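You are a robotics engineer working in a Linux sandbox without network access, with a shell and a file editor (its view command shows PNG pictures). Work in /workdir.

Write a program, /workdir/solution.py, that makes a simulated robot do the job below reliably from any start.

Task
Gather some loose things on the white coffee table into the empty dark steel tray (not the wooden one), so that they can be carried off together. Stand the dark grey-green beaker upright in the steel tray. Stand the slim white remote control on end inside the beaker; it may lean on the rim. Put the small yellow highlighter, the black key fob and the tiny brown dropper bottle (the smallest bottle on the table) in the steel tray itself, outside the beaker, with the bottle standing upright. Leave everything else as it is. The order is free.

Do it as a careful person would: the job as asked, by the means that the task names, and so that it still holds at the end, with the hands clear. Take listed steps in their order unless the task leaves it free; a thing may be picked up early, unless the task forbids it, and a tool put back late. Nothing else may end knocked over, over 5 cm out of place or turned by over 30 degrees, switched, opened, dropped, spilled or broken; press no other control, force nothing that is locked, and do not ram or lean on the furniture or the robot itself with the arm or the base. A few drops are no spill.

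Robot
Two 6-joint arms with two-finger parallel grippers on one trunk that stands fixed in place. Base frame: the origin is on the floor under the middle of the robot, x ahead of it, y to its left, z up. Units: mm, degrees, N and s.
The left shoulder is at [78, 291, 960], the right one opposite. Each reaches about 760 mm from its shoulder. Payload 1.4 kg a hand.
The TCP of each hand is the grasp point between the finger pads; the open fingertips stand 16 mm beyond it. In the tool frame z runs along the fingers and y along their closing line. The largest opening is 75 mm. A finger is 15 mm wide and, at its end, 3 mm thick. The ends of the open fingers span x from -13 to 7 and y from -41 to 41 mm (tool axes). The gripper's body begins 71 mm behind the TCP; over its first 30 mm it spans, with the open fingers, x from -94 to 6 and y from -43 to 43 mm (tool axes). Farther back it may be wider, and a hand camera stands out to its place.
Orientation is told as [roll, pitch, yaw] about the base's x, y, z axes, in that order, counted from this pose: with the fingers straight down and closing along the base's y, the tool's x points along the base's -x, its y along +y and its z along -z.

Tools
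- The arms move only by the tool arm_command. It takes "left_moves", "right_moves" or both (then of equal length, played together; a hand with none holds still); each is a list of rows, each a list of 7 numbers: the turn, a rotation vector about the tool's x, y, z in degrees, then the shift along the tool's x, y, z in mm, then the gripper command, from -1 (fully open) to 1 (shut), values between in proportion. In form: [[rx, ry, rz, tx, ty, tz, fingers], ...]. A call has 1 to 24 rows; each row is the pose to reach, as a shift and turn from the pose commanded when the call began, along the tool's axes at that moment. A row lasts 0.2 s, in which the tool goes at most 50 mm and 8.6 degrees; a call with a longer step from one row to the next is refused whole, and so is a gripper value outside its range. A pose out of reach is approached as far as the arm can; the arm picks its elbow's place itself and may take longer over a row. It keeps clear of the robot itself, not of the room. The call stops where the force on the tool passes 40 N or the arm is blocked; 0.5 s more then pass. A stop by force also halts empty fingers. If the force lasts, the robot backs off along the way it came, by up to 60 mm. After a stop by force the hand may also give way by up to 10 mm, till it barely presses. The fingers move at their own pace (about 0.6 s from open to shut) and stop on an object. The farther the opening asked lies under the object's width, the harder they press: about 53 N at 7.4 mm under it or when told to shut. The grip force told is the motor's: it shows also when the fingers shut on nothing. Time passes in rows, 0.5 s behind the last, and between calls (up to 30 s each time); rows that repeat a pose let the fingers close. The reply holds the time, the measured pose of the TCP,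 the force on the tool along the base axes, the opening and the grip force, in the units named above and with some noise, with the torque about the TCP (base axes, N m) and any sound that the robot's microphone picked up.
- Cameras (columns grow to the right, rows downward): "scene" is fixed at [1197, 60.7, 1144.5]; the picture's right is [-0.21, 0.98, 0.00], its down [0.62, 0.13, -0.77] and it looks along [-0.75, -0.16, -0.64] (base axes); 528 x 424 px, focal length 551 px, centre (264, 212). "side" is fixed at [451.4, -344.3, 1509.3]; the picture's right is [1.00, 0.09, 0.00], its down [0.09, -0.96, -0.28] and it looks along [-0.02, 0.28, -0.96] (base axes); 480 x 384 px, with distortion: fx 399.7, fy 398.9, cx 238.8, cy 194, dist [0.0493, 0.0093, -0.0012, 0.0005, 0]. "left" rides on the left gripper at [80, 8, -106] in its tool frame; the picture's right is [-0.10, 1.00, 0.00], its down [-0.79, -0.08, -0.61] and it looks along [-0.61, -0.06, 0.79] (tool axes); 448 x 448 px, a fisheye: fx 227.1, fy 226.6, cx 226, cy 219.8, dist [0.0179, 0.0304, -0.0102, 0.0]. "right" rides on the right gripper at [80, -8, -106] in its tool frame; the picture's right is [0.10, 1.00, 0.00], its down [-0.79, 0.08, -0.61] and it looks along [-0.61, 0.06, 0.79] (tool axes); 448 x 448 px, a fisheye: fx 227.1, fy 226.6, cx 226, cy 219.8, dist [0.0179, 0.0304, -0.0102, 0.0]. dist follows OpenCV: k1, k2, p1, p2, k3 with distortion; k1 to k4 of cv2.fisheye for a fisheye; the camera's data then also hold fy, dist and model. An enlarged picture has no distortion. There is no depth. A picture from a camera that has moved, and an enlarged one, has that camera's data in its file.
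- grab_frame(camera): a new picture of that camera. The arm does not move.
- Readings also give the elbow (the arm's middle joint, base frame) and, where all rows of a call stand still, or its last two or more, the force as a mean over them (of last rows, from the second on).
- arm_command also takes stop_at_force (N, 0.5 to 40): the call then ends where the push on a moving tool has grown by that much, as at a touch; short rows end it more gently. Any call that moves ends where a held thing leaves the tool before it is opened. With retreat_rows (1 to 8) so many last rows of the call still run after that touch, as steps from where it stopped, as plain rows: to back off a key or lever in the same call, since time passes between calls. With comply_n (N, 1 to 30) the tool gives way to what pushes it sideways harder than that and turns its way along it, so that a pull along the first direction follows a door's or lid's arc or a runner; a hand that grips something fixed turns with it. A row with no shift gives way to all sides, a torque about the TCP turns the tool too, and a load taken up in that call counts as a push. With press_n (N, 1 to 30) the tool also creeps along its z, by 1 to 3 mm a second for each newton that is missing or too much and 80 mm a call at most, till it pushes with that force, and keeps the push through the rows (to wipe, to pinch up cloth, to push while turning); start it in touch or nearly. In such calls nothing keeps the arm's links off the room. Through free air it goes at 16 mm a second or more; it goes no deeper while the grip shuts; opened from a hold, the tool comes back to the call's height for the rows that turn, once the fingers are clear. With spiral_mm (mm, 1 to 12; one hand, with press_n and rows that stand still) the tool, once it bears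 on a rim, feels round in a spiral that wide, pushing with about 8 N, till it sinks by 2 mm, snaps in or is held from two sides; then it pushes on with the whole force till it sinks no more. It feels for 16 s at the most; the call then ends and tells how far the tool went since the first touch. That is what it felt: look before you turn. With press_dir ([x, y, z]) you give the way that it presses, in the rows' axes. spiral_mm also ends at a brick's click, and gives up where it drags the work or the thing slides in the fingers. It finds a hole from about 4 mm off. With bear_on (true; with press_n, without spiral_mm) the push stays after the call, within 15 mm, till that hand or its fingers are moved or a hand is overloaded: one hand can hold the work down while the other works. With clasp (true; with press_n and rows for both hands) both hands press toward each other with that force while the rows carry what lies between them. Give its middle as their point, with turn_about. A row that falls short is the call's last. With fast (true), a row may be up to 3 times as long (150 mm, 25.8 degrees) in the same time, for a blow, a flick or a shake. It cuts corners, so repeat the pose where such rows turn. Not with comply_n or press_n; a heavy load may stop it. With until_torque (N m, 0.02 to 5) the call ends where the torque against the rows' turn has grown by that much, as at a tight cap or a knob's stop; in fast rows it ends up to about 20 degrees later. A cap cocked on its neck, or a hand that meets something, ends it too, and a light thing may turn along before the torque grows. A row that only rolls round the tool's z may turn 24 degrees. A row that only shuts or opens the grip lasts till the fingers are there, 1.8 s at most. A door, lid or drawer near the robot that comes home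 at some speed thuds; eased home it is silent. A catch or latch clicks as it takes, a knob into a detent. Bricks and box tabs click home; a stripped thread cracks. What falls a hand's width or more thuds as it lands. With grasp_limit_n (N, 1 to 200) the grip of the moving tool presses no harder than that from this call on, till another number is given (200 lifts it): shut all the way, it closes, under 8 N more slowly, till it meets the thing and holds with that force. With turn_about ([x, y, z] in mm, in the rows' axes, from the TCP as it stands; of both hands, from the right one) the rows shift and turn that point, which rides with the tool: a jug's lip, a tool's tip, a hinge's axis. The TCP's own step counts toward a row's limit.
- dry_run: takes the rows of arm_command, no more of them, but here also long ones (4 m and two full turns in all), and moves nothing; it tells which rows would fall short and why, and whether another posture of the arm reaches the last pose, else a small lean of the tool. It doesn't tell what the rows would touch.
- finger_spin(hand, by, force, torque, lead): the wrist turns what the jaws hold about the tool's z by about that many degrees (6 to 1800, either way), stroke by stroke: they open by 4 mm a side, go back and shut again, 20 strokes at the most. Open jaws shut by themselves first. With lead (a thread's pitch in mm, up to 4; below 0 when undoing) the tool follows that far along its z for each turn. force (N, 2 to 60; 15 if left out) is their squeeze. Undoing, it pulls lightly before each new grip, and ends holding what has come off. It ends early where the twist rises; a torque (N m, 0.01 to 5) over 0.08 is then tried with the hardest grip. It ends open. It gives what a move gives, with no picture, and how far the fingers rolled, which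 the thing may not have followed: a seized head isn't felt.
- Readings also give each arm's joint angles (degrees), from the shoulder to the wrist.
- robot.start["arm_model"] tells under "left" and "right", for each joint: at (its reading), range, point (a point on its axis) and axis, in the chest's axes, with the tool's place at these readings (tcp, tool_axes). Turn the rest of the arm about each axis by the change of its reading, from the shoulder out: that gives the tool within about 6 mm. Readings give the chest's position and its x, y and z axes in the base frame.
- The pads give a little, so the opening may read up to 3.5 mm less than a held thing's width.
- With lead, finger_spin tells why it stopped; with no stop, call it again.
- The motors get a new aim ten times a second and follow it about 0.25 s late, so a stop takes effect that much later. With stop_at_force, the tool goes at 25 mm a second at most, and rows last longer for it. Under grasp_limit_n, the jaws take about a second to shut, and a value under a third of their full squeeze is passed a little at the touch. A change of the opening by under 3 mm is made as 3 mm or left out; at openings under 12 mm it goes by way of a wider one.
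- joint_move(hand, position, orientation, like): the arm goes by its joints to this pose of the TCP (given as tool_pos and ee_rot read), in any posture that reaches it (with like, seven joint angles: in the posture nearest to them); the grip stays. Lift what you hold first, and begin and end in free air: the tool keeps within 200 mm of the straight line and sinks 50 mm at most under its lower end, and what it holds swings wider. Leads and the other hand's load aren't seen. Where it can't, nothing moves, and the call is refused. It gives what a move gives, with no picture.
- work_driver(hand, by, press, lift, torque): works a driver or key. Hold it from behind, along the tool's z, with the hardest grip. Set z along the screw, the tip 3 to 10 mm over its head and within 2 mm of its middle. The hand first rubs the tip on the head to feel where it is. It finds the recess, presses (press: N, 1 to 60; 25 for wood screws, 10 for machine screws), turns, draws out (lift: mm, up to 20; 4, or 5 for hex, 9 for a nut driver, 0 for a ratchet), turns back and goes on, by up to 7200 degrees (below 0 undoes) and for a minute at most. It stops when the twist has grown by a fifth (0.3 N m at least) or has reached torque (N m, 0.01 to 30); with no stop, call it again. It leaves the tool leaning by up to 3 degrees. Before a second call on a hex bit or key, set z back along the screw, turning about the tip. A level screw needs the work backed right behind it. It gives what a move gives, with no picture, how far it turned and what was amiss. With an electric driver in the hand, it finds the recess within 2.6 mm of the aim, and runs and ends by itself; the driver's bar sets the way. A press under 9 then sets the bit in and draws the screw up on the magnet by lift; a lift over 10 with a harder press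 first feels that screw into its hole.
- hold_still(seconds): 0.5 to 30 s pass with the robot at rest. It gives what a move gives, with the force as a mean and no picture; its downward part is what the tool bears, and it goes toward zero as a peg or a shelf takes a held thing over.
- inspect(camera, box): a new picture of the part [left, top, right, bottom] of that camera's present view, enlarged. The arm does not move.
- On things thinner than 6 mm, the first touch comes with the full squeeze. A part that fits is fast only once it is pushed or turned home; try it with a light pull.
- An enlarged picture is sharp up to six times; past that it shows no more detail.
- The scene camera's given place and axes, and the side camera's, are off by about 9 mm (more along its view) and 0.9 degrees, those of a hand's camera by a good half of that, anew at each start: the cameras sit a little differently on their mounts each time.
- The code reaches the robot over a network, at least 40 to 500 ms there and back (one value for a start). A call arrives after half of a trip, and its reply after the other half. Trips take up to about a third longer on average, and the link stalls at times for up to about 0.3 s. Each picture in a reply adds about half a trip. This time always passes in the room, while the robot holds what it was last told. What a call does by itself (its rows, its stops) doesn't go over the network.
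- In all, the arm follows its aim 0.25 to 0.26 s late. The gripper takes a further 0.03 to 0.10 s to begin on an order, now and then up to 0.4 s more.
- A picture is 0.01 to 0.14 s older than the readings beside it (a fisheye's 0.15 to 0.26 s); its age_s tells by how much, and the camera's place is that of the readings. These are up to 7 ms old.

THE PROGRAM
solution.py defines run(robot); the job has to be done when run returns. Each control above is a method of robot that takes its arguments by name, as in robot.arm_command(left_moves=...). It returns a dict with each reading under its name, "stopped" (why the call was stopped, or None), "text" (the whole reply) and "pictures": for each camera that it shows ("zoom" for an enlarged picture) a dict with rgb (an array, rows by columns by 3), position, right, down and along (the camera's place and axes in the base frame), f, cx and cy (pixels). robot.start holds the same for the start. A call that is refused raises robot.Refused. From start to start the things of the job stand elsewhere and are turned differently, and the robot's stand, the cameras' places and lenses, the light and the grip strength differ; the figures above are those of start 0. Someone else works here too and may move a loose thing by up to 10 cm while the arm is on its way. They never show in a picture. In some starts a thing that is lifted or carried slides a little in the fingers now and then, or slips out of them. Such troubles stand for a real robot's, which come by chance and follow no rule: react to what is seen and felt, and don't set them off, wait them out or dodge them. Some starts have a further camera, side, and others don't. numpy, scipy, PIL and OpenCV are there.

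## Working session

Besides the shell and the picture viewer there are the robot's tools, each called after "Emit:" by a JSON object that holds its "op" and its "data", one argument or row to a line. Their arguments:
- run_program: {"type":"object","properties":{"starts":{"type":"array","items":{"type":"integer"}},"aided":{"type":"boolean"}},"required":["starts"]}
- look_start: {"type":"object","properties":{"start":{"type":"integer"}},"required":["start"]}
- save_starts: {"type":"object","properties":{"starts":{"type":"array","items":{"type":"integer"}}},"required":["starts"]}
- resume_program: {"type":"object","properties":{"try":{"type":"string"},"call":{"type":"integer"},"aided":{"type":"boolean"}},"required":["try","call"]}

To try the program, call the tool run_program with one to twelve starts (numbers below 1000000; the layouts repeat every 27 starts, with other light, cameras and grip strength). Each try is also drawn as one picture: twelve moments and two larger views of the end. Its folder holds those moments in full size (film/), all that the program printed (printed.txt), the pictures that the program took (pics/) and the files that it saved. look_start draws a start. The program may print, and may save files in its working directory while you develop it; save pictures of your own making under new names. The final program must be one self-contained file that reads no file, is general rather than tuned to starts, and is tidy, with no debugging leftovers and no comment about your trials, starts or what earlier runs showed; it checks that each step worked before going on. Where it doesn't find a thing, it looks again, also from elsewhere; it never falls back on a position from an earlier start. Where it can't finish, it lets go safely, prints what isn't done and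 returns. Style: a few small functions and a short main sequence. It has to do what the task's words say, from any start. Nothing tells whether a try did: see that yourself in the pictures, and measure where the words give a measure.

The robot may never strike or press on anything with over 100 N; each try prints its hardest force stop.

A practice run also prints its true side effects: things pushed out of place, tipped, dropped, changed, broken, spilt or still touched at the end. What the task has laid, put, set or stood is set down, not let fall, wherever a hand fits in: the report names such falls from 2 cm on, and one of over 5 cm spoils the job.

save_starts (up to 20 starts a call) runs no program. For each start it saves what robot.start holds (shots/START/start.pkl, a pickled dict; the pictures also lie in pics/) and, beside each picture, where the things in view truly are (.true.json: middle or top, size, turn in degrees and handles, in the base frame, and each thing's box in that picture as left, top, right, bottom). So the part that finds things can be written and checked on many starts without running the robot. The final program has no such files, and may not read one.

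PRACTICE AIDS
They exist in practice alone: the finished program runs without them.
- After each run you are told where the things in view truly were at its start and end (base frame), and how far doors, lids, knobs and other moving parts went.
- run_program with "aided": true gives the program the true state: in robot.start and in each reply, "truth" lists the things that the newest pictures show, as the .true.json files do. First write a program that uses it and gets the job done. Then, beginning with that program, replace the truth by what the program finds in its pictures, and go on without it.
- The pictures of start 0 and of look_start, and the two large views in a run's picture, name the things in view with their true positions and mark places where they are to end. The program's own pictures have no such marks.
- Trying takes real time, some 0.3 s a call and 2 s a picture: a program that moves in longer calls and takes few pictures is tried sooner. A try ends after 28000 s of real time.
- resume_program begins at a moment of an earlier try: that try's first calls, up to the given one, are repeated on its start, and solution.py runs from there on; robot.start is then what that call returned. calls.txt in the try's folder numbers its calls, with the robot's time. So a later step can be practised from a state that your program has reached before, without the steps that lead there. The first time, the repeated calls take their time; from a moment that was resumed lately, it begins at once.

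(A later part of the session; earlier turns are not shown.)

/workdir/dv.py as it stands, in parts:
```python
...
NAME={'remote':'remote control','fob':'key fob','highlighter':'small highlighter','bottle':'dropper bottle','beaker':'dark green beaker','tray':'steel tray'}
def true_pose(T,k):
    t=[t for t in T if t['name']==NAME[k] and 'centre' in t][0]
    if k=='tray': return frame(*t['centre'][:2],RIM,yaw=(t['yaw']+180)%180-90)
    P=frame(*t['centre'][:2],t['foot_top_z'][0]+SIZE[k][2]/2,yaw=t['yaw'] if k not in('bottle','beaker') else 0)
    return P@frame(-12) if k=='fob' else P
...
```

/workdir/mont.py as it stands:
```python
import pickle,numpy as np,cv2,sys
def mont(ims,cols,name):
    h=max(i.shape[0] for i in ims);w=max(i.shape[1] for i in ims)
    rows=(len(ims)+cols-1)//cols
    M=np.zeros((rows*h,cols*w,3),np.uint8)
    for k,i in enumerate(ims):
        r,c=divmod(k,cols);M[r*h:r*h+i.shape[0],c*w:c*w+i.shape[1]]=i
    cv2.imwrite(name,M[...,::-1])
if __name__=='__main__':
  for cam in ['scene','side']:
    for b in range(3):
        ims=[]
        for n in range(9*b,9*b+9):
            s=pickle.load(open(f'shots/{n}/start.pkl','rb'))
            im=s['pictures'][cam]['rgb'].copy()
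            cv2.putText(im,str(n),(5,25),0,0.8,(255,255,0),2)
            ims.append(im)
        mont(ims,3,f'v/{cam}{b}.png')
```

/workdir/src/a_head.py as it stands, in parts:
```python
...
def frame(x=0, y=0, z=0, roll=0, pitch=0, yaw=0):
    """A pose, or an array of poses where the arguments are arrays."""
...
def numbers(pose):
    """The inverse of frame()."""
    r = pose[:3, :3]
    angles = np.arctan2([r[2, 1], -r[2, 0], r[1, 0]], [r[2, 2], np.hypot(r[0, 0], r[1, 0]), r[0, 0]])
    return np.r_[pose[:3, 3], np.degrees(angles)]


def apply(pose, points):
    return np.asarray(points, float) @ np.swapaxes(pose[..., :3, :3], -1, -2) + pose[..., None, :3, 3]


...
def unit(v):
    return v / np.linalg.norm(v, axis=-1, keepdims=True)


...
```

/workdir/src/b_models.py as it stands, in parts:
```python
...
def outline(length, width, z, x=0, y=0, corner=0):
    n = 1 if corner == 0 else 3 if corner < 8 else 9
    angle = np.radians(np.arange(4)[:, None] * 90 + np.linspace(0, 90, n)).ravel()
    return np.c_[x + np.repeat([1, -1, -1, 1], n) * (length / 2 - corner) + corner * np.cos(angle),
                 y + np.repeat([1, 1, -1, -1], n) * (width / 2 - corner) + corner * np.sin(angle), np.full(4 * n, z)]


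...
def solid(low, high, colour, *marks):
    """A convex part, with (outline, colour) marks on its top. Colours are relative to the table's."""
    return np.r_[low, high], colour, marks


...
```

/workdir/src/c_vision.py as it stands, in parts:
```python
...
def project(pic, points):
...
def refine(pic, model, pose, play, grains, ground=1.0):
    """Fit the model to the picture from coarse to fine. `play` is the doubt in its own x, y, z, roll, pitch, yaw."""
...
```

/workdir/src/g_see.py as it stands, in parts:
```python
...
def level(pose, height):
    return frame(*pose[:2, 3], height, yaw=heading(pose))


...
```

View /workdir/v/a.png

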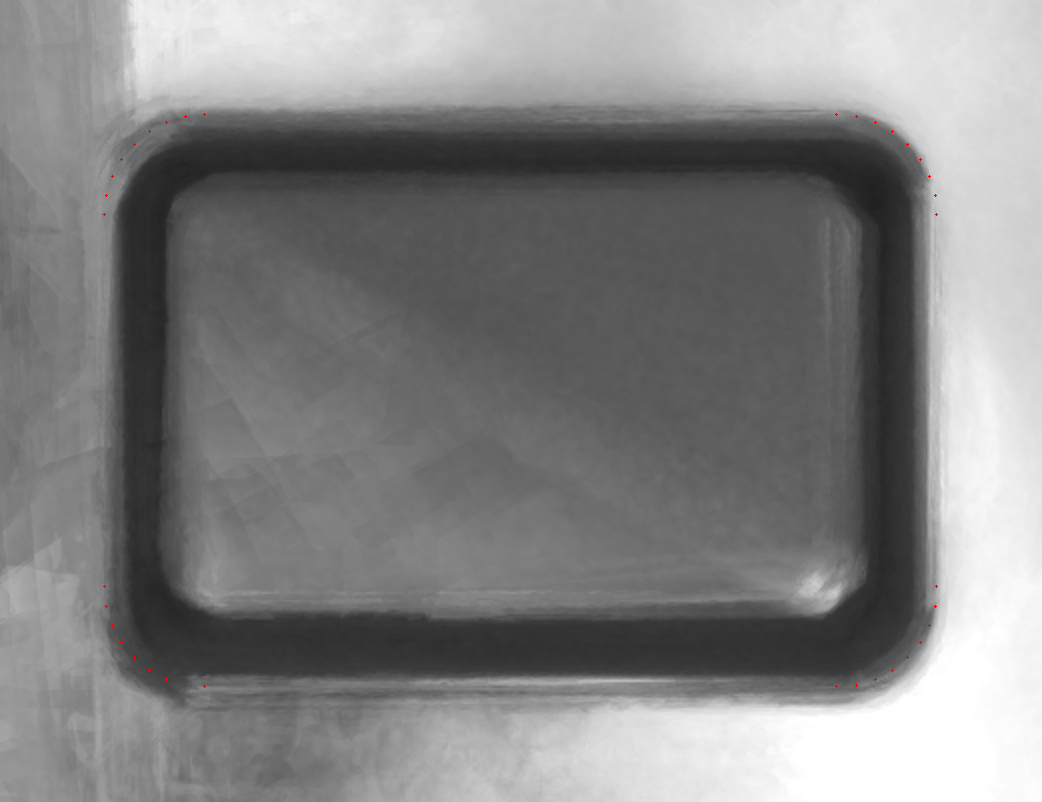

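```bash
cd /workdir && cat > t12.py <<'E'
# compare tray fits on lookouts (v/looks_*.pkl) and near looks
from dv import *
import dv
def near_set(runs):
    out=[]
    for f in runs:
        L=pickle.load(open(f+'/log.pkl','rb'))
        for i,e in enumerate(L):
            if e['kind']!='near_tray': continue
            z=L[i+1]; T=[t for t in z['truth'] if t['name']==NAME[z['name']] and 'centre' in t][0]
            tt=[true_pose(q['truth'],'tray') for q in L[:i+1] if any(t['name']=='steel tray' and 'centre' in t for t in q['truth'])][-1]
            rel=(inv(z['hand'])@z['fit']@frame(12*(z['name']=='fob')))[:3,3]
            out.append((f[9:]+f'#{i}',Picture(*e['pic']),e['hand'],e['pose'],rel,apply(inv(tt),[T['centre']])[0]))
    return out
def fit_rim(pic, tray, pivot, play, floor=0):
    edges=[outline(420,290,-2,corner=55),outline(400,270,0,corner=45)]+[outline(354,224,-43,corner=22)]*floor
    pts=[];
    for o in edges:
        o=np.r_[o,o[:1]]; s=np.r_[0,np.cumsum(np.linalg.norm(np.diff(o,axis=0),axis=1))]
        p=np.stack([np.interp(np.linspace(0,s[-1],110,endpoint=False),s,c) for c in o.T],1); n=np.cross(unit(np.roll(p,-1,0)-np.roll(p,1,0)),UP); pts.append(np.stack([p,p+n]))
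    pts=apply(inv(pivot)@tray,np.concatenate(pts,1))
    grey=np.log(pic.rgb.mean(2).astype(np.float32)+6); x,cov=np.zeros(6),np.diag(np.square(play)); rng=np.random.default_rng(0)
    for blur in (3,2.5,2,1.5,1.2,1,.8,.8,.8,.8):
        g=cv2.GaussianBlur(grey,(0,0),blur); d=np.dstack([cv2.Sobel(g,-1,1,0),cv2.Sobel(g,-1,0,1)])*pic.seen[...,None]*blur/8
        pose=pivot@frame(*x); uv=project(pic,apply(pose,pts)); t=np.roll(uv[0],-1,0)-np.roll(uv[0],1,0); n=unit(t[:,::-1]*[1,-1]); n*=np.sign((n*(uv[1]-uv[0])).sum(1))[:,None]
        xs=rng.multivariate_normal(x,cov,1500); uv=project(pic,apply(pivot@frame(*xs.T),pts[0])).astype(np.float32)
        r=(cv2.remap(d,uv,None,cv2.INTER_LINEAR)*n).sum(-1); r[:,220:]=abs(r[:,220:])*.5
        r=np.where(r>0,r,-.3*r); sc=(r/(r+K)).mean(1)-PR*((xs/play)**2).sum(1)
        top=xs[np.argsort(-sc)[:80]]; x,cov=top.mean(0),1.5*np.cov(top.T)
    return sc.max(),pivot@frame(*x)@inv(pivot)@tray
K=.06;PR=.002
M2=[solid(outline(420,290,-3,corner=55),outline(420,290,-2,corner=55),(.45,.45,.45),(outline(400,270,0,corner=45),(.27,.27,.27)),(outline(354,224,-43,corner=22),(.38,.38,.38)))]
def render(pic,tray,pivot,play,M=M2):
    k=inv(pivot)@tray; model=[(apply(k,p),c,[(apply(k,m),s) for m,s in marks]) for p,c,marks in M]
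    w=dv.window; dv.window=lambda pic,pts,grain:w(pic,pts,grain,LOOK_DOWN)
    s,p=refine(pic,model,pivot,play,(6,3,1.8)); dv.window=w; return s,p@k
METH={'render':render,'edge':fit_rim,'edge+floor':lambda *a:fit_rim(*a,floor=1)}
if __name__=='__main__':
  if sys.argv[1]=='far':
    L=sum([pickle.load(open(f,'rb')) for f in sorted(glob.glob('v/looks_*.pkl'))],[])
    L=[l for l in L if l[0].split('#')[0][-2:]!='18' or int(l[0].split('#')[1])<35]
    for tag,p,H,tt in L:
        pic=Picture(*p); row=f'{tag[9:]:7}'
        for k,m in METH.items():
            t0=time.time(); s,T=m(pic,tt@frame(5,-4,6,1,-1,1),tt,np.array([10,10,10,3,3,2.])); row+=f' | {s:.2f} '+' '.join(f'{v:5.1f}' for v in (numbers(tt@inv(T)@H)-numbers(H))[:5])
        print(row,flush=True)
  else:
    for tag,pic,H,tray,rel,true in near_set(sys.argv[2:]):
        row=f'{tag:7}'+' '.join(f'{v:4.0f}' for v in apply(inv(tray)@H,[rel])[0]-true)
        for k,m in METH.items():
            s,T=m(pic,tray,level(H,H[2,3]),np.array([15,15,10,3,3,2.])); row+=f' | {s:.2f} '+' '.join(f'{v:4.0f}' for v in np.r_[apply(inv(T)@H,[rel])[0]-true,numbers(inv(T)@tray)[3:5]])
        print(row,flush=True)
E
export OMP_NUM_THREADS=1 OPENBLAS_NUM_THREADS=1; time (python t12.py far > v/a.txt 2>&1 & python t12.py near runs/014_start18 runs/015_start2 runs/015_start6 > v/b.txt 2>&1; wait); cat v/a.txt v/b.txt
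```

```text
2#3     | 0.48  -5.5  11.6  -5.8  -1.3  -0.5 | 0.58 -19.2   3.2  -4.4  -0.3  -2.0 | 0.54   0.4  -7.1  -0.1   1.5   0.0
2#13    | 0.47  -3.0  -4.8  -7.0   0.9  -0.2 | 0.59 -14.3  -6.9  -7.4   1.0  -1.6 | 0.55   7.1 -10.6  -7.0   1.7   0.4
2#19    | 0.45  -8.6   4.5  -7.2  -0.5  -1.6 | 0.58 -18.6  -5.4  -6.6   0.7  -2.9 | 0.53  -8.4  -0.5 -10.2   0.1  -1.8
2#33    | 0.44 -35.0  -4.4 -12.3   0.1  -5.3 | 0.56 -41.9  -5.7  -8.0   0.4  -5.4 | 0.52 -30.5  -5.1 -15.9   0.2  -5.0
2#44    | 0.46 -18.4  -3.3 -10.1   0.5  -3.1 | 0.64 -14.3  -2.5  -4.5   0.2  -2.4 | 0.54 -33.5  -8.9 -29.9   2.0  -6.0
2#61    | 0.43 -25.8 -36.1 -35.5   6.3  -6.1 | 0.61 -18.4 -29.9 -22.5   4.9  -4.5 | 0.51 -20.0 -35.5 -35.2   6.5  -5.4
18#4    | 0.45 -17.0  -1.1  -6.9   0.6  -2.5 | 0.59 -27.1  -6.6  -7.7   1.3  -3.6 | 0.53 -14.2  -1.4 -13.2   0.3  -2.5
18#15   | 0.48 -12.1 -13.3 -11.6   1.8  -1.9 | 0.63 -20.3 -15.8 -19.0   2.2  -3.3 | 0.52 -23.6 -13.7 -23.5   2.3  -3.8
18#24   | 0.48  -2.2 -12.3  -9.5   1.7  -0.4 | 0.63   2.9 -10.0  -2.0   1.0   0.5 | 0.51 -15.9 -11.9 -22.3   2.0  -2.6
18#28   | 0.44  -7.8   9.8  -4.2  -1.5  -0.9 | 0.55 -16.8  -3.3   4.8   0.9  -1.4 | 0.52  -5.3   2.7  -3.6  -0.4  -0.9
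18#33   | 0.47  -2.0 -14.9 -10.2   2.1  -0.6 | 0.62  -3.5  -9.6  -4.7   1.3  -0.4 | 0.52 -17.6 -13.4 -22.5   2.4  -3.0
6#2     | 0.45  25.1  -8.2  -7.8   2.1   2.8 | 0.52 -42.8 -27.2  -2.7   4.4  -3.4 | 0.47 -28.9 -23.1  -7.9   3.7  -2.5
6#8     | 0.41  36.4 -17.2  -5.0   3.3   4.3 | 0.48 -16.6 -28.7  -1.1   4.8  -0.7 | 0.44 -17.6 -31.5  -1.7   5.2  -0.9
6#16    | 0.42  36.2 -16.6  -6.1   3.4   4.1 | 0.48 -16.9 -26.6  -2.9   4.6  -0.9 | 0.43 -19.1 -31.1  -2.8   5.2  -1.2
6#40    | 0.44  26.4 -11.5  -9.1   2.6   2.8 | 0.47 -31.0 -23.5  -6.7   3.9  -2.7 | 0.43 -33.2 -29.3  -5.5   4.7  -2.9
6#49    | 0.44  30.5   9.6   3.3  -1.4   4.0 | 0.43 -16.7   3.2   4.1  -0.6  -0.9 | 0.40  -6.6  -7.2   3.5   0.9   0.2
6#66    | 0.48   8.9  -4.9  -6.6   0.9   0.4 | 0.52  -7.2  -5.2  -4.6   0.8  -0.6 | 0.43 -25.4   0.6 -10.0   0.3  -2.9
start18#10  14    0    2 | 0.48   29  -10   -3    2    1 | 0.27   14  -13   -3    3    1 | 0.24    9   -2   -9    0    1
start2#9   9  -10   12 | 0.41   12   -4   -2   -2    1 | 0.31  -17   -5   -2   -2   -0 | 0.27  -11   -5   -2   -2   -0
start2#25   0  -24    2 | 0.33    0  -13   -7    1    0 | 0.33   -4   -0  -14   -3    0 | 0.31    2   -7   -6    1    1
start2#41  -1  -28   -0 | 0.30   -1  -23   -5   -1    0 | 0.44   -2  -19   -8   -1   -1 | 0.41    1  -17   -5   -1   -0
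start2#53 -32   10    1 | 0.38   -1   -2   -4    1   -1 | 0.28  -39   14   20    2   -1 | 0.27  -37    6   11    2   -3
start6#46  66   48  -20 | 0.43   33   38  -28    2   -3 | 0.21   40   43  -31    0   -2 | 0.22   34   40  -30    1   -3
start6#56  30    7    7 | 0.34    4   15   -3   -1    1 | 0.33    2  -12    1    3   -8 | 0.22    9  -13   16    4    3
start6#63   8  -16   -4 | 0.39   10    1   -3    3   -2 | 0.26   -4  -11   26   -2   -2 | 0.21   16    4   -7    2   -3
start6#82   2   14    1 | 0.48  -16    7    2   -3   -1 | 0.23  -12    0    2   -2    0 | 0.19  -13   13    1   -4   -1
real	0m44.878s
user	1m4.556s
sys	0m5.215s
```

```bash
cd /workdir && ls && wc -l src/*.py && cat src/a_head.py src/b_models.py src/c_vision.py
```

```text
__pycache__
core.py
dev.py
dv.py
ed.py
gt.py
lg.sh
mont.py
pics
r1.py
runs
shots
solution.py
src
start0
t1.py
t10.py
t11.py
t12.py
t2.py
t3.py
t4.py
t5.py
t6.py
t7.py
t8.py
t9.py
t_vis.py
tr.py
v
vis.py
   86 src/a_head.py
   53 src/b_models.py
  150 src/c_vision.py
   31 src/d_arm.py
   94 src/e_hand.py
  226 src/f_plan.py
  133 src/g_see.py
  157 src/h_act.py
   46 src/i_main.py
  976 total
"""Gather the beaker, remote control, highlighter, key fob and dropper bottle into the steel tray.

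Poses are 4 x 4 matrices in the base frame, in mm and degrees. A hand's frame has its origin at the TCP, z back up
the fingers, y along their closing line and x away from the camera. A thing's frame has its origin at its middle.
"""
from collections import namedtuple
from itertools import product

import cv2
import numpy as np
from scipy.spatial.transform import Rotation

TABLE, FLOOR, RIM = 425.0, 427.0, 473.0         # heights of the table top and of the tray's floor and rim
TRAY_RIM, TRAY_FLOOR = (414, 283), (346, 220)   # length and width
OPEN = 75.0
SIDES = {'left': 1, 'right': -1}
UP = np.array([0.0, 0.0, 1.0])


class Setback(Exception):
    """A step did not work; the job goes on from a new look."""


# ---------------------------------------------------------------- geometry

def frame(x=0, y=0, z=0, roll=0, pitch=0, yaw=0):
    """A pose, or an array of poses where the arguments are arrays."""
    six = np.stack(np.broadcast_arrays(x, y, z, roll, pitch, yaw), -1).astype(float)
    pose = np.tile(np.eye(4), (six.size // 6, 1, 1))
    pose[:, :3, :3] = Rotation.from_euler('xyz', six.reshape(-1, 6)[:, 3:], degrees=True).as_matrix()
    pose[:, :3, 3] = six.reshape(-1, 6)[:, :3]
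    return pose.reshape(*six.shape[:-1], 4, 4)


def combine(*factors):
    """All products of one pose from each of the factors."""
    poses = np.eye(4)[None]
    for factor in factors:
        poses = (poses[:, None] @ np.reshape(factor, (1, -1, 4, 4))).reshape(-1, 4, 4)
    return poses


def numbers(pose):
    """The inverse of frame()."""
    r = pose[:3, :3]
    angles = np.arctan2([r[2, 1], -r[2, 0], r[1, 0]], [r[2, 2], np.hypot(r[0, 0], r[1, 0]), r[0, 0]])
    return np.r_[pose[:3, 3], np.degrees(angles)]


def apply(pose, points):
    return np.asarray(points, float) @ np.swapaxes(pose[..., :3, :3], -1, -2) + pose[..., None, :3, 3]


def shifted(pose, shift):
    pose = pose.copy()
    pose[..., :3, 3] += shift
    return pose


def gap(a, b):
    """The level distance between two poses."""
    return np.linalg.norm(a[..., :2, 3] - b[..., :2, 3], axis=-1)


def heading(poses):
    return np.degrees(np.arctan2(poses[..., 1, 0], poses[..., 0, 0]))


def turn(a, b):
    """The angle between two poses."""
    return np.degrees(np.arccos(np.clip(((a[..., :3, :3] * b[..., :3, :3]).sum((-1, -2)) - 1) / 2, -1, 1)))


def grid(x, y, z, step=12):
    """Points that fill a box with these ranges."""
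    axes = [np.linspace(a, b, 1 + int(np.ceil(abs(b - a) / step))) for a, b in (x, y, z)]
    return np.stack(np.meshgrid(*axes), -1).reshape(-1, 3)


def unit(v):
    return v / np.linalg.norm(v, axis=-1, keepdims=True)


inv = np.linalg.inv


# ---------------------------------------------------------------- what the things look like

def outline(length, width, z, x=0, y=0, corner=0):
    n = 1 if corner == 0 else 3 if corner < 8 else 9
    angle = np.radians(np.arange(4)[:, None] * 90 + np.linspace(0, 90, n)).ravel()
    return np.c_[x + np.repeat([1, -1, -1, 1], n) * (length / 2 - corner) + corner * np.cos(angle),
                 y + np.repeat([1, 1, -1, -1], n) * (width / 2 - corner) + corner * np.sin(angle), np.full(4 * n, z)]


def disc(diameter, z, x=0):
    return outline(diameter, diameter, z, x, corner=diameter / 2)


def solid(low, high, colour, *marks):
    """A convex part, with (outline, colour) marks on its top. Colours are relative to the table's."""
    return np.r_[low, high], colour, marks


def finger_model(opening):
    def section(side, z, back, thick):
        inner, outer = side * opening / 2, side * (opening / 2 + thick)
        return np.array([[-7, inner, z], [back, inner, z], [back, outer, z], [-7, outer, z]])
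    cuts = [(-16, 5, 2.5), (0, 20, 6), (20, 39, 11), (40, 58, 20)]
    return [solid(section(side, *a), section(side, *b), (.12, .12, .12))
            for side in (-1, 1) for a, b in zip(cuts, cuts[1:])]


GRIPPER = [(grid((7, 7), (-110, 110), (45, 150)), (.12, .12, .12), ())]
REMOTE_KEYS = [(outline(9.5, 10.5, 8.5, x, y), (1.1, .55, .28) if (x, y) == (0, -8.3) else (1.05, 1, .95))
               for x in (0, -17, -34.2, -51.5) for y in (-8.3, 8.3)]
MODEL = {
    'remote': [solid(outline(134, 41, -7, corner=4), outline(134, 41, 5, corner=4), (1, .95, .95),
                     (outline(132, 39, 8, corner=4), (1.35, 1.25, 1.1)),
                     (outline(38.5, 30, 8.5, 40.5), (.85, .9, .8)), *REMOTE_KEYS)],
    'fob': [solid(outline(69, 33, -6, corner=6), outline(69, 33, 4, corner=6), (.17, .16, .19),
                  *[(outline(11, 16, 7.5, x), (.42, .4, .36)) for x in (-16.2, 0, 16.2)]),
            solid(disc(25, -6, 47), disc(25, -5, 47), (.4, .4, .4), (disc(20, -5.5, 47), None))],
    'highlighter': [solid(outline(46, 22, -5, -11, corner=3), outline(46, 22, 5, -11, corner=3), (.7, .7, .14)),
                    solid(outline(22, 20.5, -5, 23), outline(22, 20.5, 5.5, 23), (.2, .19, .2))],
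    'bottle': [solid(disc(27, -35.5), np.r_[disc(28, -33), disc(28, 7), disc(20, 15)], (.36, .24, .2)),
               solid(disc(24, 16), disc(24, 17), (.8, .75, .7), (disc(19, 17.5), (.36, .24, .2))),
               solid(disc(24, 20), disc(24, 35.5), (.9, .85, .8), (disc(23, 35.5), (1.3, 1.2, 1.1)))],
    'beaker': [solid(disc(62, -54), disc(81.4, 54), (.62, .65, .62),
                     (disc(81.4, 54), (.18, .24, .25)), (disc(76.8, 54), (.62, .65, .62)))],
    'tray': [solid(outline(*TRAY_RIM, -3, corner=50), outline(*TRAY_RIM, -2, corner=50), (.38, .38, .38),
                   (outline(396, 266, -1, corner=42), (.3, .3, .3)),
                   (outline(350, 226, FLOOR - RIM, corner=22), (.38, .38, .38)))],
}
SIZE = {'remote': (135, 42, 17), 'fob': (70, 34, 15), 'highlighter': (68, 22, 12), 'bottle': (28, 28, 71),
        'beaker': (81, 81, 108)}
SMALL, FLAT = ('bottle', 'highlighter', 'fob'), ('highlighter', 'fob', 'remote')


# ---------------------------------------------------------------- pictures

Picture = namedtuple('Picture', 'pose f centre fisheye rgb seen', defaults=(None, None, None))
LOOK_DOWN = frame(roll=180)


def picture(raw):
    pose = np.eye(4)
    pose[:3] = np.c_[raw['right'], raw['down'], raw['along'], raw['position']]
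    return Picture(pose, np.array([raw['f'], raw.get('fy', raw['f'])]), np.array([raw['cx'], raw['cy']]) - .5,
                   raw['dist'] if raw.get('model') == 'fisheye' else None, raw['rgb'],
                   np.ones(raw['rgb'].shape[:2], np.uint8))


def project(pic, points):
    q = (np.asarray(points, float) - pic.pose[:3, 3]) @ pic.pose[:3, :3]
    if pic.fisheye is None:
        scale = 1 / np.maximum(q[..., 2], 1e-3)
    else:
        r = np.hypot(q[..., 0], q[..., 1]) + 1e-9
        angle = np.arctan2(r, q[..., 2])
        scale = angle * np.polyval([*pic.fisheye[::-1], 1], np.minimum(angle, 1.3) ** 2) / r
    return q[..., :2] * scale[..., None] * pic.f + pic.centre


def ray(pic, pixels):
    d = (pixels - pic.centre) / pic.f
    return np.concatenate([d, np.ones_like(d[..., :1])], -1) @ pic.pose[:3, :3].T


def window(pic, points, grain, axes=None, margin=8):
    """The picture redrawn round some points at `grain` mm a pixel, as by a camera turned to them or to `axes`."""
    eye, middle = pic.pose[:3, 3], np.mean(points, 0)
    pose = np.eye(4) if axes is None else axes.copy()
    if axes is None:
        along = unit(middle - eye)
        down = unit(np.cross(along, pic.pose[:3, 0]))
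        pose[:3, :3] = np.c_[np.cross(down, along), down, along]
    pose[:3, 3] = eye
    view = Picture(pose, (middle - eye) @ pose[:3, 2] / grain, np.zeros(2))
    uv = project(view, points).clip(-900, 900)
    view = view._replace(centre=margin - uv.min(0))
    grid = np.dstack(np.meshgrid(*map(np.arange, np.ptp(uv, axis=0).astype(int) + 2 * margin)))
    source = project(pic, eye + ray(view, grid)).clip(-1e4, 1e4).astype(np.float32)
    smooth = cv2.GaussianBlur(pic.rgb, (0, 0), max(.3, .45 * pic.f[0] * grain / np.linalg.norm(middle - eye)))
    return view._replace(rgb=cv2.remap(smooth, source, None, cv2.INTER_LINEAR, borderMode=cv2.BORDER_REPLICATE),
                         seen=cv2.remap(pic.seen, source, None, cv2.INTER_NEAREST))


def corners(model, pose):
    return apply(pose, np.concatenate([part[0] for part in model]))


def draw(pic, model, pose, ground=1.0):
    """How the model would look in this picture, and which pixels it covers."""
    height, width = pic.seen.shape
    image = np.full((3 * height, 3 * width, 4), (150 * ground,) * 3 + (0,), np.uint8)
    eye = apply(inv(pose), pic.pose[None, :3, 3])[0]
    for points, colour, marks in sorted(model, key=lambda part: -np.linalg.norm(part[0].mean(0) - eye)):
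        for points, colour in [(points, colour)] + [mark for mark in marks if eye[2] > mark[0][0, 2]]:
            uv = (48 * project(pic, apply(pose, points)) + 16).clip(-1e6, 1e6).astype(np.int32)
            cv2.fillConvexPoly(image, cv2.convexHull(uv), [150 * c for c in colour or [ground] * 3] + [255], shift=4)
    image = cv2.resize(image, (width, height), interpolation=cv2.INTER_AREA)
    return image[..., :3], (image[..., 3] > 0).astype(np.uint8)


def grow(mask, pixels):
    return cv2.dilate(mask, cv2.getStructuringElement(cv2.MORPH_ELLIPSE, (2 * pixels + 1,) * 2))


def detail(rgb):
    """Edge directions and local colour contrast, which soft shadows and colour casts hardly change."""
    logs = np.log(cv2.GaussianBlur(rgb.astype(np.float32), (0, 0), 1.1) + 6)
    tones = cv2.transform(logs, np.float32([[.33, .33, .33], [1, -1, 0], [.4, .4, -.8]]))
    dx, dy = cv2.Sobel(tones, -1, 1, 0, scale=1 / 8), cv2.Sobel(tones, -1, 0, 1, scale=1 / 8)
    xx, yy, xy = (cv2.transform(part, np.ones((1, 3))) for part in (dx * dx, dy * dy, dx * dy))
    edges = np.dstack([xx - yy, 2 * xy]) / (xx + yy + .025 ** 2)[..., None]
    contrast = (tones - cv2.GaussianBlur(tones, (0, 0), 3.5)) * np.float32([4, 8, 8])
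    return np.dstack([1.4 * edges, np.tanh(contrast)])


def search(view, model, poses, ground=1.0):
    """Slide the model, in each of the poses, over the view: (score, pose), best first."""
    seen = detail(view.rgb) * view.seen[..., None]
    power, found = (seen ** 2).sum(2), []
    for pose in poses:
        uv = project(view, corners(model, pose))
        width, height = np.ptp(uv, axis=0).astype(int) + 12
        if height > power.shape[0] or width > power.shape[1]:
            continue
        patch = view._replace(centre=view.centre + 6 - uv.min(0), seen=np.empty((height, width)))
        rgb, cover = draw(patch, model, pose, ground)
        mask = grow(cover, 2).astype(np.float32)
        wanted = detail(rgb) * mask[..., None]
        own = (wanted ** 2).sum()
        score = sum(cv2.matchTemplate(seen[..., i], wanted[..., i], cv2.TM_CCORR) for i in range(5))
        score /= np.sqrt(own * (cv2.matchTemplate(power, mask, cv2.TM_CCORR) + .1 * own))
        for _ in range(3):
            _, best, _, at = cv2.minMaxLoc(score)
            cv2.circle(score, at, 20, 0, -1)
            depth = (inv(view.pose) @ pose)[2, 3]
            place = view.pose[:3, 3] + depth * ray(view, project(patch, pose[:3, 3]) + at)
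            found.append((best, shifted(pose, place - pose[:3, 3])))
    return sorted(found, key=lambda match: -match[0])


def best(matches):
    return max(matches, key=lambda match: match[0])


def likeness(wanted, seen):
    """Up to 1 where both the edges and the colours agree; a shadow has only edges."""
    both, own, other = (np.add.reduceat((a * b).sum(0), [0, 2])
                        for a, b in ((wanted, seen), (wanted, wanted), (seen, seen)))
    return float(np.sqrt(np.prod(both.clip(0) / np.sqrt(own * (other + .1 * own) + 1e-6))))


def refine(pic, model, pose, play, grains, ground=1.0):
    """Fit the model to the picture from coarse to fine. `play` is the doubt in its own x, y, z, roll, pitch, yaw."""
    free, x = np.flatnonzero(play), np.zeros(6)
    hold = (.03 / np.array(play, float)[free]) ** 2
    radius = np.linalg.norm(corners(model, np.eye(4)), axis=1).max()
    for grain in grains:
        view = window(pic, corners(model, pose @ frame(*x)), grain)
        cover = draw(view, model, pose @ frame(*x))[1]
        mask = grow(cover, 4) * view.seen > 0
        if mask.sum() < 30:
            return 0.0, pose
        seen = detail(view.rgb)[mask].ravel()

        def looks(x):
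            wanted = detail(draw(view, model, pose @ frame(*x), ground)[0])[mask].ravel()
            return wanted / (np.linalg.norm(wanted) + 1e-6)

        steps = np.diag(.4 * grain * np.r_[1, 1, 1, [np.degrees(1 / radius)] * 3])[free]
        for _ in range(8):
            now = looks(x)
            slope = np.array([(looks(x + s) - looks(x - s)) / (2 * s.sum()) for s in steps])
            gain = max(now @ seen, 1e-3)
            change = np.zeros(6)
            change[free] = np.linalg.solve(slope @ slope.T + np.diag(hold),
                                           slope @ (seen / gain - now) - hold * x[free])
            x = max((x + k * change for k in (0, 1, 3, 8)),
                    key=lambda x: looks(x) @ seen / gain - hold @ x[free] ** 2 / 2)
            if looks(x) @ seen < 1.002 * gain:
                break
    score = likeness(detail(draw(view, model, pose @ frame(*x), ground)[0])[mask], seen.reshape(-1, 5))
    return score - 2 * hold @ x[free] ** 2, pose @ frame(*x)
```

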